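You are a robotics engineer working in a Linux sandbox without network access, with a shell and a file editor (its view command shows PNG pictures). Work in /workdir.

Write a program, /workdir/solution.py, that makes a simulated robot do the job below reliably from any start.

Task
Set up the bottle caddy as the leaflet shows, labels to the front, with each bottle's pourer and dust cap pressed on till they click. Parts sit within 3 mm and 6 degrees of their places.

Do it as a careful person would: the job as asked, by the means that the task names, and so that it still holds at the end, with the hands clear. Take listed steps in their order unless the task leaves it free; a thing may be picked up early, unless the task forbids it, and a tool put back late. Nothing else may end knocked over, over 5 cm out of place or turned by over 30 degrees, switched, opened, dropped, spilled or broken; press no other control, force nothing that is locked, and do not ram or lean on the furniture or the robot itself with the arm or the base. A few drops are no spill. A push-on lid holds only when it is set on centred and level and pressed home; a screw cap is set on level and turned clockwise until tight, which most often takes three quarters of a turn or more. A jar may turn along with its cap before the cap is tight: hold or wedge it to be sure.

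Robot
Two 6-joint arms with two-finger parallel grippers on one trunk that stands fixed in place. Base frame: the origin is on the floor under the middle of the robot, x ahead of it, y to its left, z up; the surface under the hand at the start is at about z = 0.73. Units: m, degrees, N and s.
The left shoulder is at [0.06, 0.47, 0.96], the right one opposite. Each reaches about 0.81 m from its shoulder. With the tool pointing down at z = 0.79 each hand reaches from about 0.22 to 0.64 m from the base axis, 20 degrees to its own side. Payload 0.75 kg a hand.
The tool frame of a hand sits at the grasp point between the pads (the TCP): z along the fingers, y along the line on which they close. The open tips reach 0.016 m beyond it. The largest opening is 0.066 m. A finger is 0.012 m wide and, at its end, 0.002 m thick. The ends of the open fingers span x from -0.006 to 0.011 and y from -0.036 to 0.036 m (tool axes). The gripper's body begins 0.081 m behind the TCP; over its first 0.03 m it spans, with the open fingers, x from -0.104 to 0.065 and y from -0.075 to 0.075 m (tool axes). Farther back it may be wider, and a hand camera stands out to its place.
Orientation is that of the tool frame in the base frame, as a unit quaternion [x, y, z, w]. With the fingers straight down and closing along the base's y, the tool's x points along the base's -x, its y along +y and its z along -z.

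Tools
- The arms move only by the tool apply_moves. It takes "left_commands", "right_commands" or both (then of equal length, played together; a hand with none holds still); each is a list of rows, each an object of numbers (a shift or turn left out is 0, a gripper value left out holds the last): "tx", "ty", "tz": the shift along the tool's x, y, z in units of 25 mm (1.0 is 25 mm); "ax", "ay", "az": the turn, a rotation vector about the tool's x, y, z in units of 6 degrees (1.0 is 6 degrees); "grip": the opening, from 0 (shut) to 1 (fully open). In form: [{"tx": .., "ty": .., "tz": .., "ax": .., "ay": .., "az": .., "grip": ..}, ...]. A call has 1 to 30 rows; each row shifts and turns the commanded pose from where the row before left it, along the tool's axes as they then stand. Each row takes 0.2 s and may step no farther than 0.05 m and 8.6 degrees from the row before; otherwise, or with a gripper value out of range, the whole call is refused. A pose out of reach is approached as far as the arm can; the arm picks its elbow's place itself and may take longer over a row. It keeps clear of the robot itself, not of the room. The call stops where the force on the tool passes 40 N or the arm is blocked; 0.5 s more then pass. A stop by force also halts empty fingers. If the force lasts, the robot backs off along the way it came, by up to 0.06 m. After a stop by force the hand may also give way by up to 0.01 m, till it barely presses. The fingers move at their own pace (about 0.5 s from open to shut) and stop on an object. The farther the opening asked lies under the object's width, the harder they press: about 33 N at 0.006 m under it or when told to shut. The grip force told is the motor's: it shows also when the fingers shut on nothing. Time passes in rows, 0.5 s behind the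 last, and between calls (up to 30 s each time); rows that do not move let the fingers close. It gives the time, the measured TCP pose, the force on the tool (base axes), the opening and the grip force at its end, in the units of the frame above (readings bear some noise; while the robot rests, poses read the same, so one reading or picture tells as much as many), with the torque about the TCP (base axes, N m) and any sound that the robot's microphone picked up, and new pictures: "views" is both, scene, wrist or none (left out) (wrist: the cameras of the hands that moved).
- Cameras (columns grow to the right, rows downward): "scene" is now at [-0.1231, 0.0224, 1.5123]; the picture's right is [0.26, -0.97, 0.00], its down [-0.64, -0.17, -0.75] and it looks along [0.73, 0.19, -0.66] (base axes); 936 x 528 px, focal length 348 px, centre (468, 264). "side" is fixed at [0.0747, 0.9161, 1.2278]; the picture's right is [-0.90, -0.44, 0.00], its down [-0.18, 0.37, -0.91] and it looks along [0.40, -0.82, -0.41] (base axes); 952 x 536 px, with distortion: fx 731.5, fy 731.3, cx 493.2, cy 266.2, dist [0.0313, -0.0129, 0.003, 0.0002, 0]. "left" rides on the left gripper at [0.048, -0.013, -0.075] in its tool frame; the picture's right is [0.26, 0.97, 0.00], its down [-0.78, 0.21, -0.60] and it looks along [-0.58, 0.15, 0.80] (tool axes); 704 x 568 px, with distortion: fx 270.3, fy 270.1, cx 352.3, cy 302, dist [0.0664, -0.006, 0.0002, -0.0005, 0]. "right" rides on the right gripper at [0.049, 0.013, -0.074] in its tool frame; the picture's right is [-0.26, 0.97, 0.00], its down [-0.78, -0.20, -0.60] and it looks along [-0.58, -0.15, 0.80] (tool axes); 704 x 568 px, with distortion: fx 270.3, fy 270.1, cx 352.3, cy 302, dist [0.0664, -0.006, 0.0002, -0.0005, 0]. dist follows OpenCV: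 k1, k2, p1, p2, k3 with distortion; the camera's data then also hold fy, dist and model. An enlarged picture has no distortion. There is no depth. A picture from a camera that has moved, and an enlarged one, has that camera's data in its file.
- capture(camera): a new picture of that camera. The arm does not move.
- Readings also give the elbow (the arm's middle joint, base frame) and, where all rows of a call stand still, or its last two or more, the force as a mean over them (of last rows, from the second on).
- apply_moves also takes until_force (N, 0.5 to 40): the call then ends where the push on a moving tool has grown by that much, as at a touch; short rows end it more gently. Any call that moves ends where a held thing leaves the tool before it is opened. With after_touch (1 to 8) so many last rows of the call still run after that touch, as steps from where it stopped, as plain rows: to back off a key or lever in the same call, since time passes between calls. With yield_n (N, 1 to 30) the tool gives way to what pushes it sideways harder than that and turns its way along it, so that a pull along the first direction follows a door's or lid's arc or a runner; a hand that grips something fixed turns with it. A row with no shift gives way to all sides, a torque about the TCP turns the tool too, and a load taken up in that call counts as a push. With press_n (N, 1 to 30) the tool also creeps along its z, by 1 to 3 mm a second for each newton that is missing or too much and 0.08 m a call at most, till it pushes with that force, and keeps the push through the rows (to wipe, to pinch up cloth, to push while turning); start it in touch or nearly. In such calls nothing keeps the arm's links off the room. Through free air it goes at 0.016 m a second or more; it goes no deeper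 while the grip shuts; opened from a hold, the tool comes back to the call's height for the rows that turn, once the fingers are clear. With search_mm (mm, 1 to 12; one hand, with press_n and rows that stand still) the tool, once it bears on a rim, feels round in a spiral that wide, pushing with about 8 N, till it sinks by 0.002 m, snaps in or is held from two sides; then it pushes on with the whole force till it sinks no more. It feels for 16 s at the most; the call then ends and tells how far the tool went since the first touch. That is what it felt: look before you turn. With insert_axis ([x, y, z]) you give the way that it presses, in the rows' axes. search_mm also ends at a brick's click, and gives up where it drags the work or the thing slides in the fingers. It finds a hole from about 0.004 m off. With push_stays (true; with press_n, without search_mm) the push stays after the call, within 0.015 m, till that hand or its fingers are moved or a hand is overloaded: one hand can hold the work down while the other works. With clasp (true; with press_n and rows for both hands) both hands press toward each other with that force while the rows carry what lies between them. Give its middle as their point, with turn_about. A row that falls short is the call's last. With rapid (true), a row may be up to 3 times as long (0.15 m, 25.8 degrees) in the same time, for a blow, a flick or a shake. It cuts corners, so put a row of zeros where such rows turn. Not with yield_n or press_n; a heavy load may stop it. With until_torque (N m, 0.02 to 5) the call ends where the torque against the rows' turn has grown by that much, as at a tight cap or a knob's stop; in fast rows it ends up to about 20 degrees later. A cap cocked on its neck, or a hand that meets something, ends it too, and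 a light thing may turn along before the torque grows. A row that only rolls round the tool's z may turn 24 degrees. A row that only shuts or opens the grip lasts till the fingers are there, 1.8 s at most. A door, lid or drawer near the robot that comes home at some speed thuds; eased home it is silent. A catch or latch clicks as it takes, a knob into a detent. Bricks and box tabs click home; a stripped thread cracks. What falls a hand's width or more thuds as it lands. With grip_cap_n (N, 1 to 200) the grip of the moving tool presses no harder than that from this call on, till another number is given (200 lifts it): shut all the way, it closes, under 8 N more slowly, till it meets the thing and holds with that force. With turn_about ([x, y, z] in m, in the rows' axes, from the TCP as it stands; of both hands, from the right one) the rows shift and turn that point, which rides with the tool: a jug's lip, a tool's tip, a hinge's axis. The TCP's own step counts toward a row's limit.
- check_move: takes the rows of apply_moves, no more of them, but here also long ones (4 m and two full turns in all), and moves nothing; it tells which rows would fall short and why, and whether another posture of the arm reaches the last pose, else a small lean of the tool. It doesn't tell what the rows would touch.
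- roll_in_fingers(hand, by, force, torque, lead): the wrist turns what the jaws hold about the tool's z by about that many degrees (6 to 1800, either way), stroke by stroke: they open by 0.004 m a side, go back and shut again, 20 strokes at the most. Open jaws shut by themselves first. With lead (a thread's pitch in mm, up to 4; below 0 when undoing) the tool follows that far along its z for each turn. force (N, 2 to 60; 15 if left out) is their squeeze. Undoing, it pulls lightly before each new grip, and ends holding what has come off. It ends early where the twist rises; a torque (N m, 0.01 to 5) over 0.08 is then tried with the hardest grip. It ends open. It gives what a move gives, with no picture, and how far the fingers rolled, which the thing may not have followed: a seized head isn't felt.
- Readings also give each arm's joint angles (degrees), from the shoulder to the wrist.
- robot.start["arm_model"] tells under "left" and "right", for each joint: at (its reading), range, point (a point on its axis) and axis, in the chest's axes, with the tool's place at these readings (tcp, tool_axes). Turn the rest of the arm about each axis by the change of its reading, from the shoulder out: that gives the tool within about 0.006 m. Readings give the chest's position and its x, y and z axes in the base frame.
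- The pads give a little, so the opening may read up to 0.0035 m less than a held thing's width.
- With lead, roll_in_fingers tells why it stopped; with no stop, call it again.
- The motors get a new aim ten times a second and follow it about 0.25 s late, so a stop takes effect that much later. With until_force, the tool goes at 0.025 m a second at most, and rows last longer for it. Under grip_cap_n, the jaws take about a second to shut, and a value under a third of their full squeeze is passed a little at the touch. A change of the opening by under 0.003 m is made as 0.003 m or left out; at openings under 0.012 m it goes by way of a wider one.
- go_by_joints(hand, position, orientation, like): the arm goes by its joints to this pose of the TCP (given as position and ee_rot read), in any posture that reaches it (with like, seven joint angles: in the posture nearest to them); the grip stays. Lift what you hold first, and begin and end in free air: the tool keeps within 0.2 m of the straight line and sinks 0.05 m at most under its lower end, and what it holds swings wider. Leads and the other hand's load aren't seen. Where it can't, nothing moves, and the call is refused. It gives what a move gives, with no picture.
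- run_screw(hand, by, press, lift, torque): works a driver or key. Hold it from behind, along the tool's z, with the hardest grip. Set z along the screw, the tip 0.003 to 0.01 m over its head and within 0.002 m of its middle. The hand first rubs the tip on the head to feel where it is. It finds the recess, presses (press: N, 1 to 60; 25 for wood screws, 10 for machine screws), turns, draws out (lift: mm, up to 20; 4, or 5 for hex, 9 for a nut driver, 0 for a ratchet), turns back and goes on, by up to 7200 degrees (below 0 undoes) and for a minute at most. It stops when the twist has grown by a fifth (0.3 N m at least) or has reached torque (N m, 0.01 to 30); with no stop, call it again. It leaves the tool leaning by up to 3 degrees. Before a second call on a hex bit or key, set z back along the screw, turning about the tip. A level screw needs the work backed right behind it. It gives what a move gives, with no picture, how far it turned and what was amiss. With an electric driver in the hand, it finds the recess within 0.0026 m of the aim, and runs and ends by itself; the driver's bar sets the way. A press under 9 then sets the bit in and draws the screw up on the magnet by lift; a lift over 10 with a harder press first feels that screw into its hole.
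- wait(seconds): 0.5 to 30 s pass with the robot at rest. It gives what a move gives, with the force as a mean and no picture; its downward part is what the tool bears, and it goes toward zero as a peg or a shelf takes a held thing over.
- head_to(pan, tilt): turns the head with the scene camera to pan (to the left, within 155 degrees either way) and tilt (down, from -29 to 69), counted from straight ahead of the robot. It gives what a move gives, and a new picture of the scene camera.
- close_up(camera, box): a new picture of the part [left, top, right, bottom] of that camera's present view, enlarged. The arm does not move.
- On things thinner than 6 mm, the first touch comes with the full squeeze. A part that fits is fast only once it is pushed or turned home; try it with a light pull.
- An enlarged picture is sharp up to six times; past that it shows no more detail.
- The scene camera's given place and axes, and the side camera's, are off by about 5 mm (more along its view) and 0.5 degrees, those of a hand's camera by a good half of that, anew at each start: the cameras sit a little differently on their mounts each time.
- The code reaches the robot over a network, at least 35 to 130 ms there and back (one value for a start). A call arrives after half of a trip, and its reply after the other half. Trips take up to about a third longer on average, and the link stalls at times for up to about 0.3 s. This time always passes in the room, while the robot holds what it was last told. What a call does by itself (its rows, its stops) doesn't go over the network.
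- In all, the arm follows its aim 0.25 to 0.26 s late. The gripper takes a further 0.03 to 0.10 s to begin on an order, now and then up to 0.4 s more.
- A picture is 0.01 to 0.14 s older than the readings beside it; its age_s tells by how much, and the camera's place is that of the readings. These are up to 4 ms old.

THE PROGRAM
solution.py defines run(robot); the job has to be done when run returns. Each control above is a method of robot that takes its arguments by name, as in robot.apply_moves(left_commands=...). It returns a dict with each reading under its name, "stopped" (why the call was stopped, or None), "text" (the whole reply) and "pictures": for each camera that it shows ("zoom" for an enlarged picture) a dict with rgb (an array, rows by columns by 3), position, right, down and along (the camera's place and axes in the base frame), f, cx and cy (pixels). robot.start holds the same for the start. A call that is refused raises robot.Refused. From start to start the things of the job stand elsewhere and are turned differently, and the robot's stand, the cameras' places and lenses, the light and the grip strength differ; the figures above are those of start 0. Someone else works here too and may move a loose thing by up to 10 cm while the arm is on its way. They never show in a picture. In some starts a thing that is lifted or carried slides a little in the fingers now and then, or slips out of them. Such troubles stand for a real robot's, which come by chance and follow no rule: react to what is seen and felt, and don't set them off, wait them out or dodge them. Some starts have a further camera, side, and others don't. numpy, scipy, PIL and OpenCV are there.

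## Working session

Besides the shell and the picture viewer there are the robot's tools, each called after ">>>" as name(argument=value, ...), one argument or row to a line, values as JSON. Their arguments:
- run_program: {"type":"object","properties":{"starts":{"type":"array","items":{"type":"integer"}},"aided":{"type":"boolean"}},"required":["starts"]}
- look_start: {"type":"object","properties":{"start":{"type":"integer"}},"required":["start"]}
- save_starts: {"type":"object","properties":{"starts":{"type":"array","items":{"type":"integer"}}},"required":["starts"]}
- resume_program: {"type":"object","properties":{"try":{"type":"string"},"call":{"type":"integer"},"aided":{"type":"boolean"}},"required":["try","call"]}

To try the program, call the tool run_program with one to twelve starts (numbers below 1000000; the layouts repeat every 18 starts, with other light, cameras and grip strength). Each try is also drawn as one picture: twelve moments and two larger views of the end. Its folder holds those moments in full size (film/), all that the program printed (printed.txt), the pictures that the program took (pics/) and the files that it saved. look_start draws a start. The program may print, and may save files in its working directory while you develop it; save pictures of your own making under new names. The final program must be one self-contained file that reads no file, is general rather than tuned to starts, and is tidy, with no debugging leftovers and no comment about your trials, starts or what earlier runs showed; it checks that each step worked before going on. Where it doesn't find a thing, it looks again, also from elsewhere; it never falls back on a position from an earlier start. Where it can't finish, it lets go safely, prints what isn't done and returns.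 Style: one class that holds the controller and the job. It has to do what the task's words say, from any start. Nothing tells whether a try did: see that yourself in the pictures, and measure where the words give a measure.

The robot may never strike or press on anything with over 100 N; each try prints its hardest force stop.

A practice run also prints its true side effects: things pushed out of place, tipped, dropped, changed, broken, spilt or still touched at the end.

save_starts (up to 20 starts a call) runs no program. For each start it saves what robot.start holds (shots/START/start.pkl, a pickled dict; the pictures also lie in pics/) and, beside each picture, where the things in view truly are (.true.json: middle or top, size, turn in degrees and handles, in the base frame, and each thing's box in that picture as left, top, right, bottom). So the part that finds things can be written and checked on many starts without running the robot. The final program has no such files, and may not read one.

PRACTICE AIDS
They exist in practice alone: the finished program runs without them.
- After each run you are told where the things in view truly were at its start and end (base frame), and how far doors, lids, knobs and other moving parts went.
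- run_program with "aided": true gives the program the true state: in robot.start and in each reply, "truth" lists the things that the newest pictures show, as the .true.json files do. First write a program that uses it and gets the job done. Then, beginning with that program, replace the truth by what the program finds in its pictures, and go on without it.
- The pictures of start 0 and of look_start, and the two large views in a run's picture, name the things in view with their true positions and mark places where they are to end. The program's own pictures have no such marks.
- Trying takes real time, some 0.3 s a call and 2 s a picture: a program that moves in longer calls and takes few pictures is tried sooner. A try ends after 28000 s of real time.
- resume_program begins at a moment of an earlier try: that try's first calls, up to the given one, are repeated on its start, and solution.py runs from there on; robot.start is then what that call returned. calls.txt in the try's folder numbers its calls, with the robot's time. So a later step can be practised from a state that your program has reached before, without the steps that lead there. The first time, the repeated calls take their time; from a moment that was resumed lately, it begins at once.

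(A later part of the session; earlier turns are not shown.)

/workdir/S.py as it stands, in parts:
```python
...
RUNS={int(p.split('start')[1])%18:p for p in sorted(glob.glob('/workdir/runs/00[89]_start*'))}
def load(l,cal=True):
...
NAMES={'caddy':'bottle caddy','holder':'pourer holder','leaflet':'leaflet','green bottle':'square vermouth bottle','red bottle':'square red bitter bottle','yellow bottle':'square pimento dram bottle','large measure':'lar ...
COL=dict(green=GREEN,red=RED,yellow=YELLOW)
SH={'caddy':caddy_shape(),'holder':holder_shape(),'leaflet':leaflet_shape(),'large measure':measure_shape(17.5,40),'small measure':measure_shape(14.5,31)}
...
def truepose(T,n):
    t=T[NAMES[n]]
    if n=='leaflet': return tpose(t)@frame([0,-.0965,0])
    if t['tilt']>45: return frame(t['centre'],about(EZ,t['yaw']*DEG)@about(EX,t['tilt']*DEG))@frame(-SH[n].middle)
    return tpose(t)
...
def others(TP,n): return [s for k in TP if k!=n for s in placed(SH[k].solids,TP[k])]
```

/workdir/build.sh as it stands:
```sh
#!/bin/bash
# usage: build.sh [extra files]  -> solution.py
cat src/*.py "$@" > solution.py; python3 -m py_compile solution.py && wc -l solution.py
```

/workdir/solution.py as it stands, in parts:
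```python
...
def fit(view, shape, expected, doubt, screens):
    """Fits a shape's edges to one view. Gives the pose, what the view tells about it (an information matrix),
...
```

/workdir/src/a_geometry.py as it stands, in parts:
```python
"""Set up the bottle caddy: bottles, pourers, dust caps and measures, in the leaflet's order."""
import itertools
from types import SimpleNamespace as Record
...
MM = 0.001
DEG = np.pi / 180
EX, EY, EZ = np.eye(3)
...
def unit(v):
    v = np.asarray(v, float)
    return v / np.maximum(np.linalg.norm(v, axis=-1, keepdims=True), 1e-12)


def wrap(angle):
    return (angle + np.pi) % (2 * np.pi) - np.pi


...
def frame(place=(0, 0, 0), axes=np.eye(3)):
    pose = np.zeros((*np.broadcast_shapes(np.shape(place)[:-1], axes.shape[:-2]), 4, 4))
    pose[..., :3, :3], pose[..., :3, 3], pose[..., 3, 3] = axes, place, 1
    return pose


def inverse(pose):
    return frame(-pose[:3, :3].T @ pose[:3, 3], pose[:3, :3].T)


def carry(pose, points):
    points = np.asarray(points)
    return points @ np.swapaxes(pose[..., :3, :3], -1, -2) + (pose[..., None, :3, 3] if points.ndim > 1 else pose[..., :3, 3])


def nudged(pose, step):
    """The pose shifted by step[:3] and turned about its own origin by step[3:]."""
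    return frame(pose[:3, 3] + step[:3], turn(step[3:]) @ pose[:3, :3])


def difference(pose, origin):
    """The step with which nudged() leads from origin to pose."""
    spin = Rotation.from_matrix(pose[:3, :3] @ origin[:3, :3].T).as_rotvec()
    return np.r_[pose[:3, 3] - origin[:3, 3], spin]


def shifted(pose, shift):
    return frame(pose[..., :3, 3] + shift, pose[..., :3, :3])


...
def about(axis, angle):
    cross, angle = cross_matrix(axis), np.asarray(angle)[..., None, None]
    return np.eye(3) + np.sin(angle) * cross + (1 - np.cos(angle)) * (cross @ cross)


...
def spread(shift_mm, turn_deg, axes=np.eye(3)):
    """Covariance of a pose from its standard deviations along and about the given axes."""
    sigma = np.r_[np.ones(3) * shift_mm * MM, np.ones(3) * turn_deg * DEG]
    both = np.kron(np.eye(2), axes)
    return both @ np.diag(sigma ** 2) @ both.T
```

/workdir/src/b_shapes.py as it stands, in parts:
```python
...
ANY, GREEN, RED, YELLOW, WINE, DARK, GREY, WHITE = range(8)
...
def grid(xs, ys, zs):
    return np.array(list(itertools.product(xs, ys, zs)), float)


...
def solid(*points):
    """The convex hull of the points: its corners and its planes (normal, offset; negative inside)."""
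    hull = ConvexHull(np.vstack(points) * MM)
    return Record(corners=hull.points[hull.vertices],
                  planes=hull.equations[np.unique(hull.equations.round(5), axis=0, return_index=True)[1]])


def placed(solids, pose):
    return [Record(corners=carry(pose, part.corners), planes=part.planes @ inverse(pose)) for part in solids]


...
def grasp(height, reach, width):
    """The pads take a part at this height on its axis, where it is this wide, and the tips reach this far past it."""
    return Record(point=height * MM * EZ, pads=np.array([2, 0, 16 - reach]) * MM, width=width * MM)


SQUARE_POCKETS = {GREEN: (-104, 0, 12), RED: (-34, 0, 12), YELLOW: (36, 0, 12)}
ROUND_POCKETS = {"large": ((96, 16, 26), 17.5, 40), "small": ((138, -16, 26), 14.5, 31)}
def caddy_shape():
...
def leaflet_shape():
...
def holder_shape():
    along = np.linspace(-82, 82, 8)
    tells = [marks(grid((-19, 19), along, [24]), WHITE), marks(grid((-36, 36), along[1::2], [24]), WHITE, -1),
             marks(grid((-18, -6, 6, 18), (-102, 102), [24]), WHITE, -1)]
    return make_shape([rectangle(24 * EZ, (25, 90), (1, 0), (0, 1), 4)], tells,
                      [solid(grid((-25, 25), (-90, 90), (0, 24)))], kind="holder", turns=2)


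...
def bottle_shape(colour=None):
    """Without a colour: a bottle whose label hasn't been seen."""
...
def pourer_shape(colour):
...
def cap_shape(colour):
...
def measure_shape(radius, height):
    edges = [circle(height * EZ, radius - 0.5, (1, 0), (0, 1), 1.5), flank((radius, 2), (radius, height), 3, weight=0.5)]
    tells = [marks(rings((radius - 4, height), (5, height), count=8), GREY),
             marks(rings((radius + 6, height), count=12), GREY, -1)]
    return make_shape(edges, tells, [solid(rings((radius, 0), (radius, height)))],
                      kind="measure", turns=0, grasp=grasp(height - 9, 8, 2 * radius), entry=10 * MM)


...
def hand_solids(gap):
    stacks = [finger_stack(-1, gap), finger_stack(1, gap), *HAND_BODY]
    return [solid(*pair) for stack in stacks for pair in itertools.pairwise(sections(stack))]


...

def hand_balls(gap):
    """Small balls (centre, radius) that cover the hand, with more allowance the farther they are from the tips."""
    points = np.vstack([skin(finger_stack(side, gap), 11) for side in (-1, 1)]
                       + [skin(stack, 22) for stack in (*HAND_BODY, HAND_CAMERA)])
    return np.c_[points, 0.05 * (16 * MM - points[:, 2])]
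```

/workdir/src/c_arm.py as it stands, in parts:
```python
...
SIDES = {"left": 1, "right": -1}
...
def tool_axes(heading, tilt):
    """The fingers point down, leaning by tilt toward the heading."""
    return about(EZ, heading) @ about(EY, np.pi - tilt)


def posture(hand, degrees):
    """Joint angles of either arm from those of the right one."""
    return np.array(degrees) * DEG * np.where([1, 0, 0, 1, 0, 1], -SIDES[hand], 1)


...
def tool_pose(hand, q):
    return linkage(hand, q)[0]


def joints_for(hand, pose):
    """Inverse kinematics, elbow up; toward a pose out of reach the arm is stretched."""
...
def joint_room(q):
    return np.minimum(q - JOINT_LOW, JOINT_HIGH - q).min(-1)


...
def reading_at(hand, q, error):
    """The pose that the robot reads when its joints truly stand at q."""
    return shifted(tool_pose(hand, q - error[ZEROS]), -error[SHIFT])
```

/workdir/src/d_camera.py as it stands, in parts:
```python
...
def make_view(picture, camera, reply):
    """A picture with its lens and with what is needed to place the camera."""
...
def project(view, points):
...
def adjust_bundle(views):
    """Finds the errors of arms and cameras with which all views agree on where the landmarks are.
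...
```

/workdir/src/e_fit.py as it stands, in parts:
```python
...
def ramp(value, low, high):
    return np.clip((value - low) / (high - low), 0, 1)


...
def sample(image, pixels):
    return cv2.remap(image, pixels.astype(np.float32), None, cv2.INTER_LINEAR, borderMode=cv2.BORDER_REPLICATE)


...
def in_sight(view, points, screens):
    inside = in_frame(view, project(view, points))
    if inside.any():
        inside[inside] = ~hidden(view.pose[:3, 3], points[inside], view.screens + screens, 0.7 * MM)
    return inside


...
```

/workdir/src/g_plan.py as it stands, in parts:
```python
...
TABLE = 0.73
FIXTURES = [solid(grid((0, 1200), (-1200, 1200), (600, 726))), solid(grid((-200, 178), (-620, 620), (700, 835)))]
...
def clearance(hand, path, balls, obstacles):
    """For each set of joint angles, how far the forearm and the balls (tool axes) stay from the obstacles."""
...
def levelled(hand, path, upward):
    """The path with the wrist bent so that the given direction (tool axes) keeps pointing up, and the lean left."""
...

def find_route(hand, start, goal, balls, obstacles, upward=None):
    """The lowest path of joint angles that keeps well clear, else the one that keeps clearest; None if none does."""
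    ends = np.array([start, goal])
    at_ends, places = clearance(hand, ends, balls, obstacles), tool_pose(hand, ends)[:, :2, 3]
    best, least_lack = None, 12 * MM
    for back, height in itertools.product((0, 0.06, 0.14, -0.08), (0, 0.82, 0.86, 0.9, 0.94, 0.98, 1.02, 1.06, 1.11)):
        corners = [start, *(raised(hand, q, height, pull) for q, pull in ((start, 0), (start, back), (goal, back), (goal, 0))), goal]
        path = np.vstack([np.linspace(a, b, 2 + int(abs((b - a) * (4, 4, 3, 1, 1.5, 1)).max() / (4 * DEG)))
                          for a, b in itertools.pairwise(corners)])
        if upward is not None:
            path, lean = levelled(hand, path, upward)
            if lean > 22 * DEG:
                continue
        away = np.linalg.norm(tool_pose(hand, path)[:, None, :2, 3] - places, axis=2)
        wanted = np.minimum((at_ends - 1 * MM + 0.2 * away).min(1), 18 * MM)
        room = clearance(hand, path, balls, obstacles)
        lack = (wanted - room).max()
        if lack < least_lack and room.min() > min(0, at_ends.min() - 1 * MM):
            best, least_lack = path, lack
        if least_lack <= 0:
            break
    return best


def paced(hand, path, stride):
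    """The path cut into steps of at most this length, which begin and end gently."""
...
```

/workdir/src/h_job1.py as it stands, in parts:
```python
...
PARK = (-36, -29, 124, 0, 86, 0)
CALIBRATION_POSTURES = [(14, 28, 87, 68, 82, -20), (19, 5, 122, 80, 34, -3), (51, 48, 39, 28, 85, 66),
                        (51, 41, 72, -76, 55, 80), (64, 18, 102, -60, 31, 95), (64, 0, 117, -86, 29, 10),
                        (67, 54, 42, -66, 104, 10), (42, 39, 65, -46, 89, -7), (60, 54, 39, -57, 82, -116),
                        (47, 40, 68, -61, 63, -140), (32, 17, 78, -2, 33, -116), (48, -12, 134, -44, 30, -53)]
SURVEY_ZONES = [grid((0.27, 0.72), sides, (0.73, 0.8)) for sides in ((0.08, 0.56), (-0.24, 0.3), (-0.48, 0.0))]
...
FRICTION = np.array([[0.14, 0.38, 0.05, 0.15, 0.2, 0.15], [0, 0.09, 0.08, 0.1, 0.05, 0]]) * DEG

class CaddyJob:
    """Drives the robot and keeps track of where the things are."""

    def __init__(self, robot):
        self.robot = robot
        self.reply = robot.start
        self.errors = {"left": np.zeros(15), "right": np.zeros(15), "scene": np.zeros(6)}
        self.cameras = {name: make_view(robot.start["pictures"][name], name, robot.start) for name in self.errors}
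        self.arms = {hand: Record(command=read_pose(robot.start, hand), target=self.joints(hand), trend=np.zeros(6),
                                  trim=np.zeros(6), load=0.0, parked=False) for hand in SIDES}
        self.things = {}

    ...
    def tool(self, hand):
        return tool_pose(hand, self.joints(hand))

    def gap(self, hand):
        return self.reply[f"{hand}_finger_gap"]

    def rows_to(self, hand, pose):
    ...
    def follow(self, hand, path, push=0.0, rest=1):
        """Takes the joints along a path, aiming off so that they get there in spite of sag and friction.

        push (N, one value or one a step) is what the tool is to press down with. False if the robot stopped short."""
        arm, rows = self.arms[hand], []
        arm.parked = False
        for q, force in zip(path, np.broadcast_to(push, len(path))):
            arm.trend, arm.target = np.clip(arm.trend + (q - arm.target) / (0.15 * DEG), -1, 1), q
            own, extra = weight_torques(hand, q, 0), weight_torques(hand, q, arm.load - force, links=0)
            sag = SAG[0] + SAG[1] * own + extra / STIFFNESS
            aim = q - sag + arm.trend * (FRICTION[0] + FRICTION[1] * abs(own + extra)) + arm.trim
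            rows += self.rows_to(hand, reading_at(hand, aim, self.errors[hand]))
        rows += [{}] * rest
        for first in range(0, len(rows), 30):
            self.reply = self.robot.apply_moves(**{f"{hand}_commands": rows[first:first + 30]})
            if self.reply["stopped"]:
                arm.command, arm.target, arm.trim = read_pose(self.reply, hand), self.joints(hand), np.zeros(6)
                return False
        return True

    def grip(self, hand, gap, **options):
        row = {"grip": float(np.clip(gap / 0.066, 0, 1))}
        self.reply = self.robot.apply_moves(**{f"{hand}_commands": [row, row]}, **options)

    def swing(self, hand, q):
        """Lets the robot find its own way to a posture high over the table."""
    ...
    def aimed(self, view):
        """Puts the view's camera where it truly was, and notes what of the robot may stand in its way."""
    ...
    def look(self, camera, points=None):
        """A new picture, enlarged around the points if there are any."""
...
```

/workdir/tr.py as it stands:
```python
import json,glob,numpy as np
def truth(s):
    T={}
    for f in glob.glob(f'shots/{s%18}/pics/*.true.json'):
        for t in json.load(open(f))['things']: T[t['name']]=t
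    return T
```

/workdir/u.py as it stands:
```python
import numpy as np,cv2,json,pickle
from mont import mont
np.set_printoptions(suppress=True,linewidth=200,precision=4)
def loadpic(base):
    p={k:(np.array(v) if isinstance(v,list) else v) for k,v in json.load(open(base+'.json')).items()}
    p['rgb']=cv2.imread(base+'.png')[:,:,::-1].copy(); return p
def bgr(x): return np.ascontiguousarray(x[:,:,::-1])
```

View /workdir/v/a.png

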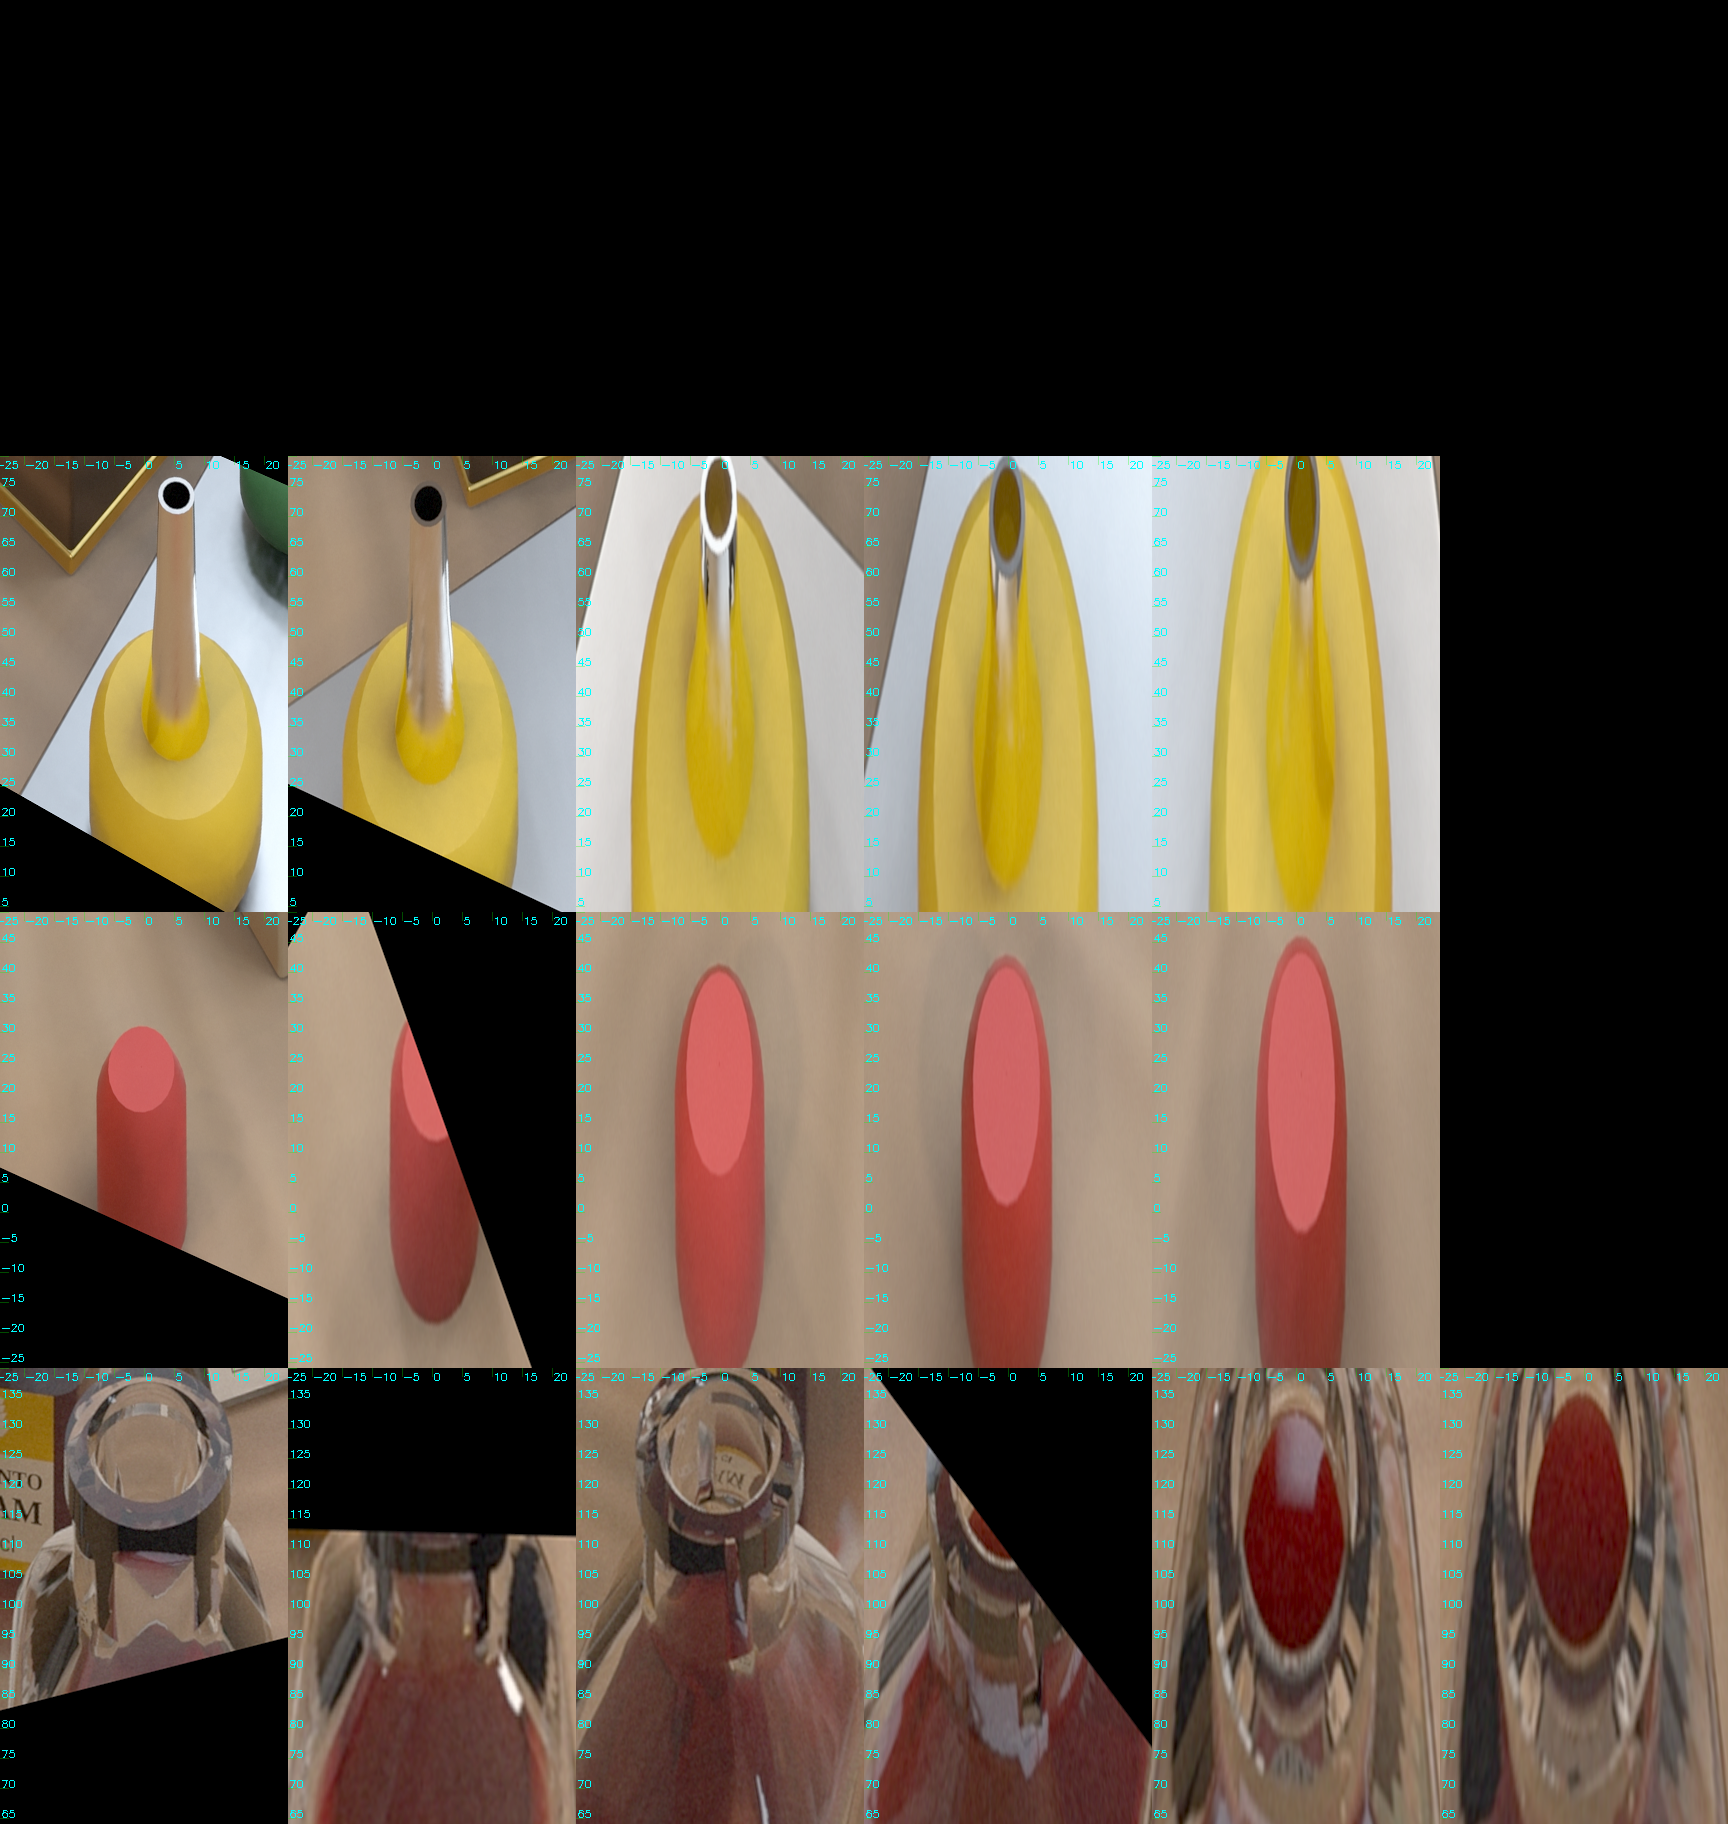

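```bash
cd /workdir && sed -i "s/about(EZ,t\['yaw'\]\*DEG)@about(EX,t\['tilt'\]\*DEG)/about(EZ,t['yaw']*DEG)@about(EY,t['tilt']*DEG)/" S.py && cat >> src/g_plan.py <<'EOF'


TILTS, HEADINGS = np.arange(-19, 21) * 9 * DEG, np.arange(24) * 15 * DEG
RELAY_COST = 5.0


def grasp_poses(shape):
    """The tool's pose in the part's frame for each tilt and heading."""
    axes = tool_axes(HEADINGS, TILTS[:, None])
    return frame(shape.grasp.point - axes @ shape.grasp.pads, axes)


def hover_height(shape):
    return max(shape.corners[:, 2].max() - shape.grasp.point[2] + 24 * MM, shape.entry + 18 * MM)


def squared(shape, pose):
    """A round part's pose, rolled about its axis till its y is level."""
    if shape.turns:
        return pose
    axis = pose[:3, 2]
    x = unit(np.cross(EY if abs(axis[2]) > 0.95 else np.cross(EZ, axis), axis))
    return frame(pose[:3, 3], np.c_[x, np.cross(axis, x), axis])


def grasp_costs(shape, pose, obstacles):
    """How awkward it is to take or leave the part in this pose, for each hand, tilt and heading."""
    tools = pose @ grasp_poses(shape)
    level = (abs(tools[..., 2, 1]) < 0.12) & (tools[..., 2, 2] < -0.1)
    costs = np.full((len(SIDES), *level.shape), np.inf)
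    for hand, table in zip(SIDES, costs):
        low, high = (joints_for(hand, shifted(tools[level], lift * EZ)) for lift in (0, hover_height(shape)))
        room = np.minimum(joint_room(low), joint_room(high)) * (abs(high - low).max(1) < 35 * DEG)
        clear, reached = np.zeros(len(room)), room > 0
        clear[reached] = np.minimum(*(clearance(hand, q[reached], hand_balls(shape.grasp.opening), obstacles)
                                      for q in (low, high)))
        lean = np.arccos(np.clip(-tools[level][:, 2, 2], -1, 1))
        cost = (lean / (35 * DEG)) ** 2 + 3 * ramp(-room, -12 * DEG, 0) ** 2 + 6 * ramp(-clear, -10 * MM, 0) ** 2
        table[level] = np.where(clear > 0, cost + 0.1 * (low[:, 3] ** 2 + low[:, 5] ** 2), np.inf)
    return costs


def relay_stops(shape, pose, spots, obstacles):
    """The ways to leave the part on a free spot of the table for a new grip, with their costs."""
    for spot in spots:
        costs = grasp_costs(shape, frame(spot), obstacles)
        for count, yaw in enumerate(HEADINGS if shape.turns else [0]):
            yield frame(spot, about(EZ, yaw)), np.roll(costs, -count, axis=2)
        for yaw in HEADINGS[::3] if pose[2, 2] < 0.5 and shape.kind == "cap" else []:
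            lying = resting(shape, spot, about(EZ, yaw) @ about(EY, 90 * DEG))
            yield lying, grasp_costs(shape, lying, obstacles)


def transfers(shape, pose, goals, spots, obstacles):
    """The first legs of the ways, direct or by relays, to bring a part to one of the goals; the best come first."""
    def any_heading(costs):
        return costs if shape.turns else costs.min(-1, keepdims=True)

    pose = squared(shape, pose)
    start = grasp_costs(shape, pose, obstacles)
    stops = [(goal, grasp_costs(shape, goal, obstacles)) for goal in goals]
    if min((any_heading(start) + costs).min() for _, costs in stops) > start.min() + RELAY_COST / 2 or shape.turns:
        stops += relay_stops(shape, pose, spots, obstacles)
    tables = np.array([costs for _, costs in stops])
    to_go = np.where(np.arange(len(stops)) < len(goals), 0, np.inf)[:, None, None, None]
    for _ in range(3):
        onward = tables + any_heading(tables + to_go).min(0)
        to_go[len(goals):] = onward[len(goals):].min((1, 2, 3), keepdims=True) + RELAY_COST
    total = any_heading(start) + tables + to_go
    for stop, hand, tilt, heading in zip(*np.unravel_index(np.argsort(total, axis=None)[:60], total.shape)):
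        if np.isfinite(total[stop, hand, tilt, heading]):
            first = heading if shape.turns else start[hand, tilt].argmin()
            yield Record(hand=list(SIDES)[hand], stop=stops[stop][0], final=stop < len(goals),
                         take=pose @ grasp_poses(shape)[tilt, first], leave=stops[stop][0] @ grasp_poses(shape)[tilt, heading],
                         cost=total[stop, hand, tilt, heading], tilt=TILTS[tilt])
EOF
./py - <<'EOF'
import re
p='/workdir/src/b_shapes.py'; s=open(p).read()
s=s.replace("""pads=np.array([2, 0, 16 - reach]) * MM, width=width * MM)
""","""pads=np.array([2, 0, 16 - reach]) * MM, width=width * MM,
                  opening=(width + 16) * MM)


def resting(shape, spot, axes):
    \"\"\"The pose in which the shape, turned so, rests with its middle over the spot.\"\"\"
    return frame(spot - np.r_[(axes @ shape.middle)[:2], (shape.corners @ axes[2]).min()], axes)
""")
s=s.replace("def hand_balls(gap):","@functools.cache\ndef hand_balls(gap):")
open(p,'w').write(s)
p='/workdir/src/a_geometry.py'; s=open(p).read()
s=s.replace("import itertools","import functools\nimport itertools")
open(p,'w').write(s)
EOF
cat > exp/p1.py <<'EOF'
from S import *
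import sys,time
def spots_for(obst):
    c=grid(np.arange(.27,.46,.03),np.arange(-.3,.31,.03),[TABLE])
    room=np.min([(np.c_[c+.01*EZ,np.ones(len(c))]@o.planes.T).max(1) for o in obst],axis=0)
    out=[]
    for w in [(.3,0),(.38,0),(.3,.12),(.3,-.12),(.4,.12),(.4,-.12),(.33,.26),(.33,-.26)]:
        k=np.argmin(np.hypot(*(c[:,:2]-w).T)+2*np.maximum(.08-room,0)+9*(room<.05)); out.append(k)
    return c[np.unique(out)]
for l in range(int(sys.argv[1]),18,2):
    T=pickle.load(open(RUNS[l]+'/data.pkl','rb'))['T']; TP={n:truepose(T,n) for n in NAMES}; s=f'{l}:'; t=time.time()
    for n in [c+' '+k for k in('bottle','pourer','cap') for c in (('yellow','red','green') if (k=='bottle')==(l%12!=0) else ('green','red','yellow'))]+['large measure','small measure']:
        c,k=n.split(); sh=SH[n]
        goal={'bottle':lambda:TP['caddy']@frame(np.array(SQUARE_POCKETS[COL[c]])*MM),'pourer':lambda:TP[c+' bottle']@frame(.11*EZ),'cap':lambda:TP[c+' pourer']@frame(.053*EZ),'measure':lambda:TP['caddy']@frame(np.array(ROUND_POCKETS[c][0])*MM)}[k]()
        s+=' |'+c[0]+k[0]
        for _ in range(4):
            ob=others(TP,n); leg=None
            for i,leg in enumerate(transfers(sh,TP[n],[goal],spots_for(ob),ob+FIXTURES)):
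                hold=inverse(leg.leave)@leg.stop; balls=np.vstack([hand_balls(sh.grasp.width),np.c_[carry(hold,sh.corners),np.zeros(len(sh.corners))]])
                a,b=[joints_for(leg.hand,shifted(p,hover_height(sh)*EZ)) for p in(leg.take,leg.leave)]
                if find_route(leg.hand,a,b,balls,ob+FIXTURES,hold[:3,2] if k=='bottle' else None) is not None: break
            if leg is None: s+=' NONE'; break
            s+=f' {leg.hand[0].upper()}{leg.tilt/DEG:.0f}({leg.cost:.0f})'+(f'#{i}' if i else ''); TP[n]=leg.stop
            if leg.final: break
        TP[n]=goal
    print(s,round(time.time()-t))
EOF
(./py exp/p1.py 0 & ./py exp/p1.py 1; wait)
```

```text
1: |yb L36(2) |rb L18(1) |gb L9(0) |gp R0(7) L9(0) |rp R-36(6) |yp R27(5) |gc R-45(5) |rc R-36(3) |yc R27(2) |lm R-45(4) |sm L0(9) R18(4) 5
3: |yb L27(1) |rb L9(0) |gb L0(0) |gp R0(7) L9(0) |rp R-45(8) |yp R27(5) |gc R63(13) |rc R45(4) |yc R63(7) |lm R36(3) |sm R0(2) 5
5: |yb L18(1) |rb L-9(1) |gb L0(0) |gp R0(7) L0(0) |rp R-36(6) |yp R18(4) |gc R27(8) L0(0) |rc R36(3) |yc R18(1) |lm L0(6) R-18(1) |sm NONE 4
7: |yb L27(1) |rb L18(1) |gb L18(1) |gp R0(8) L18(1) |rp R-54(9) |yp R-36(6) |gc R27(12) L18(1) |rc R-72(8) |yc R36(3) |lm R-18(2) |sm R0(2) 4
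9: |yb L36(3) |rb L-18(1) |gb L9(0) |gp R-36(6) |rp R18(4) |yp R0(2) |gc R72(9) |rc R18(1) |yc R9(0) |lm L0(6) R-18(1) |sm NONE 4
11: |yb L36(4) |rb L27(1) |gb L18(1) |gp R0(8) L18(1) |rp R-54(9) |yp R-36(7) |gc R36(9) L18(1) |rc R18(7) L27(1) |yc R36(3) |lm L0(8) R36(3) |sm L0(9) R18(4) 5
13: |yb L0(5) R9(0) |rb L36(3) |gb L18(1) |gp R36(7) |rp R27(5) |yp R9(3) |gc R36(3) |rc R-27(2) |yc R81(8) |lm R36(3) |sm NONE 4
15: |yb L36(3) |rb L27(1) |gb L-18(1) |gp R0(8) L18(1) |rp R-54(9) |yp R-36(7) |gc R9(6) L18(1) |rc R54(6) |yc R36(3) |lm R27(2) |sm R9(3) 4
17: |yb L9(6) R18(1) |rb L-45(4) |gb L27(1) |gp R0(8) L27(1) |rp R-36(6) |yp R-27(5) |gc R54(6) |rc R36(3) |yc R81(8) |lm L0(7) R-27(2) |sm R0(2) 5
0: |gb L0(0) |rb L0(0) |yb L0(0) |yp R0(8) L0(0) |rp R36(7) |gp R18(4) |yc R0(5) L0(0) |rc R-90(15) R45(6) |gc R27(2) |lm L-18(1) |sm L27(5) 5
2: |yb L9(6) R18(1) |rb L0(6) R27(1) |gb L18(1) |gp R-36(6) |rp R27(5) |yp R18(5) |gc R36(4) |rc R54(7) |yc R27(2) |lm L27(9) R-27(2) |sm R18(4) 5
4: |yb L0(0) |rb L0(0) |gb L0(0) |gp R9(8) L0(0) |rp R27(10) L0(0) |yp L27(6) |gc R81(17) L-54(7) |rc R0(5) L0(0) |yc R54(9) |lm NONE |sm L-18(5) 5
6: |yb L18(1) |rb L9(1) |gb L9(0) |gp R0(7) L9(0) |rp R36(7) |yp R18(4) |gc R0(5) L9(0) |rc R36(3) |yc R18(1) |lm R36(3) |sm L-36(6) 4
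8: |yb L45(6) |rb L36(3) |gb L18(6) L18(1) |gp R0(8) L27(1) |rp R36(6) |yp R-27(5) |gc R54(6) |rc R36(3) |yc R27(2) |lm R-27(2) |sm R0(3) 4
10: |yb L27(1) |rb L9(0) |gb L0(0) |gp R0(7) L0(0) |rp R-36(6) |yp R18(4) |gc R18(6) L0(0) |rc R63(7) |yc R18(1) |lm L0(6) R-18(1) |sm L0(7) R0(2) 4
12: |gb L18(6) R9(0) |rb L27(1) |yb L-18(1) |yp R0(8) L18(1) |rp R27(5) |gp R18(4) |yc R54(7) |rc R54(7) |gc R18(1) |lm L-18(1) |sm L-9(4) 4
14: |yb L36(3) |rb L27(2) |gb L27(1) |gp R0(8) L27(1) |rp R-45(8) |yp R27(5) |gc R54(14) L27(1) |rc R45(4) |yc R63(7) |lm L0(6) R-18(1) |sm R0(2) 5
16: |yb L36(3) |rb L18(1) |gb L9(0) |gp R0(7) L9(0) |rp R-45(8) |yp R27(5) |gc R27(8) L9(0) |rc R54(7) |yc R27(2) |lm R27(2) |sm L0(8) R9(3) 4
```

```bash
cd /workdir && ./py - <<'EOF'
p='/workdir/src/h_job1.py'; s=open(p).read()
s=s.replace("""            aim = q - sag + arm.trend * (FRICTION[0] + FRICTION[1] * abs(own + extra)) + arm.trim
            rows += self.rows_to(hand, reading_at(hand, aim, self.errors[hand]))
""","""            aim = q - sag + arm.trend * (FRICTION[0] + FRICTION[1] * abs(own + extra))
            rows += self.rows_to(hand, nudged(reading_at(hand, aim, self.errors[hand]), arm.trim))
""")
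s=s.replace("""    def grip(self""","""    def travel(self, hand, goal):
        \"\"\"Goes to a posture around all that stands on the table.\"\"\"
        arm = self.arms[hand]
        route = find_route(hand, arm.target, goal, self.gap(hand), arm.held, self.obstacles())
        if route is None or not self.follow(hand, paced(hand, route, 0.02 if arm.held else 0.035), rest=2):
            raise Setback("the way is blocked")

    def slide(self, hand, pose, stride=6 * MM, push=0.0):
        \"\"\"Goes to a pose near by in a straight line, and in the end presses down with push.\"\"\"
        start = tool_pose(hand, self.arms[hand].target)
        step = difference(pose, start)
        shares = np.linspace(0, 1, 2 + int(np.linalg.norm(step * np.repeat([1, 0.2], 3)) / stride))[1:]
        path = joints_for(hand, np.array([nudged(start, share * step) for share in shares]))
        if not self.follow(hand, path, push * shares):
            raise Setback("the hand was stopped")

    def settle(self, hand, pose, point, tolerance=0.6 * MM):
        \"\"\"Slides to the pose and trims the aim until a point that rides with the tool is where it should be.\"\"\"
        for _ in range(16):
            self.slide(hand, pose)
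            miss = carry(pose, point) - carry(self.tool(hand), point)
            if np.linalg.norm(miss * (1, 1, 0.5)) < tolerance:
                return
            self.arms[hand].trim[:3] += 0.7 * np.clip(miss, -3 * MM, 3 * MM)

    def grip(self""")
s=s.replace("load=0.0, parked=False)","load=0.0, held=None, parked=False)")
s=s.replace("""class CaddyJob:""","""class Setback(Exception):
    \"\"\"A step didn't go as it should.\"\"\"


class CaddyJob:""")
open(p,'w').write(s)
p='/workdir/src/g_plan.py'; s=open(p).read()
s=s.replace("""def find_route(hand, start, goal, balls, obstacles, upward=None):""","""def find_route(hand, start, goal, gap, held, obstacles):""")
s=s.replace("""    ends = np.array([start, goal])
""","""    ends, balls = np.array([start, goal]), hand_balls(round(gap, 3))
    if held:
        balls = np.vstack([balls, np.pad(carry(held.pose, held.shape.corners), ((0, 0), (0, 1)))])
""")
s=s.replace("""        if upward is not None:
            path, lean = levelled(hand, path, upward)""","""        if held and held.shape.kind == "bottle":
            path, lean = levelled(hand, path, held.pose[:3, 2])""")
open(p,'w').write(s)
EOF
cat > exp/dev.py <<'EOF'

import pickle,time,re
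np.set_printoptions(suppress=True,linewidth=200,precision=2)
U6=np.r_[[MM]*3,[DEG]*3]
NAMES={'caddy':'bottle caddy','holder':'pourer holder','leaflet':'leaflet','green bottle':'square vermouth bottle','red bottle':'square red bitter bottle','yellow bottle':'square pimento dram bottle','large measure':'large thimble measure','small measure':'small thimble measure',**{c+' pourer':c+' pourer' for c in('green','red','yellow')},**{c+' cap':c+' dust cap' for c in('green','red','yellow')}}
def pack(v):
    d=dict(vars(v)); d['screens']=[]; d['rgb']=cv2.imencode('.png',v.rgb)[1]; return d
class Spy:
    def __init__(s,r): s.r=r; s.start=r.start; s.Refused=r.Refused; s.T={}; s.n=0; s.log=[]
    def __getattr__(s,k):
        def f(**a):
            o=getattr(s.r,k)(**a); s.n+=1
            for t in o.get('truth') or []: s.T[t['name']]=dict(t,call=s.n)
            s.log.append((s.n,k,{x:y for x,y in o.items() if x not in('pictures','truth')}))
            for x,y in o.items():
                if ('sound' in x or x=='stopped') and y: print('   >>',s.n,x,y)
            return o
        return f
def truepose(T,n,shape):
    t=T[NAMES[n]]; p=frame([*t['centre'][:2],t['foot_top_z'][0]],about(EZ,t['yaw']*DEG))
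    if n=='leaflet': return p@frame([0,-.0965,0])
    if t['tilt']>45: return frame(t['centre'],about(EZ,t['yaw']*DEG)@about(EY,t['tilt']*DEG))@frame(-shape.middle)
    return p
EOF
cat > exp/e6.py <<'EOF'
UNKNOWN=[solid(grid((200,800),(-900,900),(730,865))),solid(grid((620,900),(-1200,1200),[730]),grid((740,900),(-1200,1200),[1000]))]
LOOKOUTS=[(28,28,66,0,60,153),(42,26,72,0,82,0)]
COL=dict(green=GREEN,red=RED,yellow=YELLOW)
SH={'caddy':caddy_shape(),'holder':holder_shape(),'leaflet':leaflet_shape(),'large measure':measure_shape(17.5,40),'small measure':measure_shape(14.5,31)}
for c,k in COL.items(): SH.update({c+' bottle':bottle_shape(k),c+' pourer':pourer_shape(k),c+' cap':cap_shape(k)})
class J(CaddyJob):
    def obstacles(s,but=None): return FIXTURES+(s.solids(but) if s.things else UNKNOWN)
    def solids(s,but=None): return [x for k,p in s.things.items() if k!=but for x in placed(SH[k].solids,p)]
def run(robot):
    robot=Spy(robot); j=J(robot); V=[]; SAVE=[]
    try: go(robot,j,V,SAVE)
    finally: pickle.dump(dict(V=[pack(v) for v in SAVE],log=robot.log,errors=j.errors,things=j.things),open('data.pkl','wb'))
def go(robot,j,V,SAVE):
    for h in SIDES: j.swing(h,posture(h,PARK))
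    j.reply=robot.head_to(pan=0,tilt=50)
    j.cameras['scene']=make_view(j.reply['pictures']['scene'],'scene',j.reply)
    V+=[j.look('scene',z) for z in SURVEY_ZONES]
    for h in SIDES:
        for p in CALIBRATION_POSTURES+LOOKOUTS+[PARK]:
            j.travel(h,posture(h,p))
            if p!=PARK: V.append(j.look(h))
    j.errors,P,n=adjust_bundle(V); [j.aimed(v) for v in V]
    pts=grid(np.linspace(.25,.6,15),np.linspace(-.35,.35,29),[TABLE])
    for c in j.cameras: j.cameras[c].white=np.median(np.vstack([sample(v.rgb,project(v,pts)[None])[0][in_sight(v,pts,[])] for v in V if v.camera==c]),axis=0)/WOOD
    [j.aimed(v) for v in V]
    j.things={n:truepose(robot.T,n,SH[n]) for n in NAMES}
    d=difference(fit(V,SH['caddy'],j.things['caddy'],spread((4,4,3),(.01,.01,1)),j.solids('caddy')).pose,j.things['caddy']); print('gauge',d/U6)
    for h in SIDES: j.errors[h][8]-=d[2]
    j.errors['scene'][2]-=d[2]; [j.aimed(v) for v in V]
    j.things={n:shifted(p,d[:3]*[1,1,0]) for n,p in j.things.items()}
    for n in NAMES:
        if n!='leaflet': j.things[n]=fit(V,SH[n],j.things[n],spread((1,1,.1),(.01,.01,.5)),j.solids(n)).pose
    def shots(tag,h,n,pose,other=None,cams=None):
        pts=np.vstack([carry(pose,SH[n].corners)+o*.008 for o in np.vstack([np.eye(3),-np.eye(3)*[1,1,3]])]); vs=[j.look(c,pts) for c in cams or (h,'scene')]
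        for v in vs: v.tag=(tag,n); v.thing=pose; v.truth=dict(robot.T); v.things=dict(j.things); v.call=robot.n
        SAVE.extend(vs); t=robot.T[NAMES[n]]
        print(' ',tag,robot.n,'true-own',(np.array(t['centre'])+d[:3]*[1,1,0]-carry(pose,SH[n].middle))/MM,'yaw',round(wrap(t['yaw']*DEG-np.arctan2(pose[1,0],pose[0,0]))/DEG),'tilt',t['tilt'],'age',robot.n-t['call'],'gap',j.gap(h),'F',j.reply[h+'_force'])
        return vs
    def settle(h,pose,pt):
        n0=robot.n; j.settle(h,pose,pt); print('  settle',robot.n-n0,(carry(j.tool(h),pt)-carry(pose,pt))/MM,(difference(j.tool(h),pose)/U6)[3:],'trim',j.arms[h].trim[:3]/MM)
    def side(h,n,pose):
        o='left' if h=='right' else 'right'; p=carry(pose,SH[n].middle); best=None
        for hd in np.arange(-90,91,10)*DEG:
            tp=frame(p-about(EZ,hd)@[.07,0,0]+EZ*.005,tool_axes(hd,50*DEG)); q=joints_for(o,tp)
            sc=min(joint_room(q)/(10*DEG),clearance(o,[q],hand_balls(.066),j.obstacles()+placed(hand_solids(.066),j.tool(h)))[0]/.02)
            if best is None or sc>best[0]: best=(sc,q)
        if best[0]>.3:
            j.grip(o,.066); j.travel(o,best[1]); shots('side',h,n,pose,cams=[o]); j.travel(o,posture(o,PARK))
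    for n in ['yellow bottle','yellow pourer','yellow cap','large measure']:
        c,k=n.split(); sh=SH[n]; TP=j.things
        goal={'bottle':lambda:TP['caddy']@frame(np.array(SQUARE_POCKETS[COL[c]])*MM),'pourer':lambda:TP[c+' bottle']@frame(.11*EZ),'cap':lambda:TP[c+' pourer']@frame(.053*EZ),'measure':lambda:TP['caddy']@frame(np.array(ROUND_POCKETS[c][0])*MM)}[k]()
        for goals in ([frame([.33,0.03,TABLE],goal[:3,:3])],[goal]):
            leg=next(transfers(sh,TP[n],goals,[],j.obstacles(n))); h=leg.hand; arm=j.arms[h]; up=hover_height(sh)*EZ; final=goals[0] is goal
            print(n,h,'tilt',round(leg.tilt/DEG),'final',final)
            j.grip(h,sh.grasp.opening); j.travel(h,joints_for(h,shifted(leg.take,up)))
            r=fit(shots('hover',h,n,TP[n]),sh,TP[n],spread((2,2,.3),(.01,.01,1)),j.solids(n)); print('  fit',difference(r.pose,TP[n])/U6,r.match)
            take=shifted(leg.take,r.pose[:3,3]-TP[n][:3,3]); TP[n]=r.pose
            settle(h,take,sh.grasp.pads); shots('down',h,n,TP[n],cams=[h])
            t0=j.tool(h); j.grip(h,0); print('  closed',j.gap(h),j.reply[h+'_grasp_force'],difference(j.tool(h),t0)/U6)
            arm.held=Record(shape=sh,pose=inverse(j.tool(h))@TP.pop(n)); arm.load=2.5 if k=='bottle' else 0
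            j.slide(h,shifted(take,up)); print('  lifted',difference(j.tool(h),shifted(take,up))/U6); shots('lifted',h,n,j.tool(h)@arm.held.pose,cams=[h])
            j.travel(h,joints_for(h,shifted(leg.leave,up)))
            entry=sh.entry if final else 0
            own=j.tool(h)@arm.held.pose
            r=fit(shots('above',h,n,own),sh,own,spread(1,(.5,.5,1)),j.solids()); print('  fit',difference(r.pose,own)/U6,r.match)
            arm.held.pose=inverse(j.tool(h))@r.pose
            if not final: side(h,n,r.pose)
            tip=arm.held.pose[:3,3]; leave=shifted(leg.leave,leg.stop[:3,3]-carry(leg.leave,tip))
            def tell(tag): print('  ',tag,robot.n,(carry(j.tool(h),tip)-leg.stop[:3,3])/MM,(difference(j.tool(h),leave)/U6)[3:],'F',j.reply[h+'_force'],j.gap(h))
            settle(h,shifted(leave,(entry+.004)*EZ),tip); tell('ready')
            if final:
                shots('ready',h,n,j.tool(h)@arm.held.pose)
                for z in np.arange(entry,0,-.004): j.slide(h,shifted(leave,z*EZ),2*MM); tell('z%.0f'%(z/MM))
            arm.load=0
            for f in ([0,3,6,10,15,20,25,30] if final and k in('pourer','cap') else [0,2]):
                j.follow(h,[joints_for(h,leave)],f,rest=2); tell('push%d'%f)
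            shots('in',h,n,j.tool(h)@arm.held.pose)
            j.follow(h,[joints_for(h,leave)]*4,np.linspace(f,0,4)); tell('eased')
            TP[n]=j.tool(h)@arm.held.pose; arm.held=None; j.grip(h,sh.grasp.opening); tell('opened'); j.slide(h,shifted(leave,up)); arm.trim[:]=0
            TP[n]=leg.stop; vs=shots('left',h,n,TP[n])
            r=fit(vs,sh,TP[n],spread((2,2,2 if final else .2),(.01,.01,1)),j.solids(n)); print('  fit',difference(r.pose,TP[n])/U6,r.match); TP[n]=r.pose
            j.travel(h,posture(h,PARK))
EOF
./build.sh exp/dev.py exp/e6.py
```

```text
1085 solution.py
```

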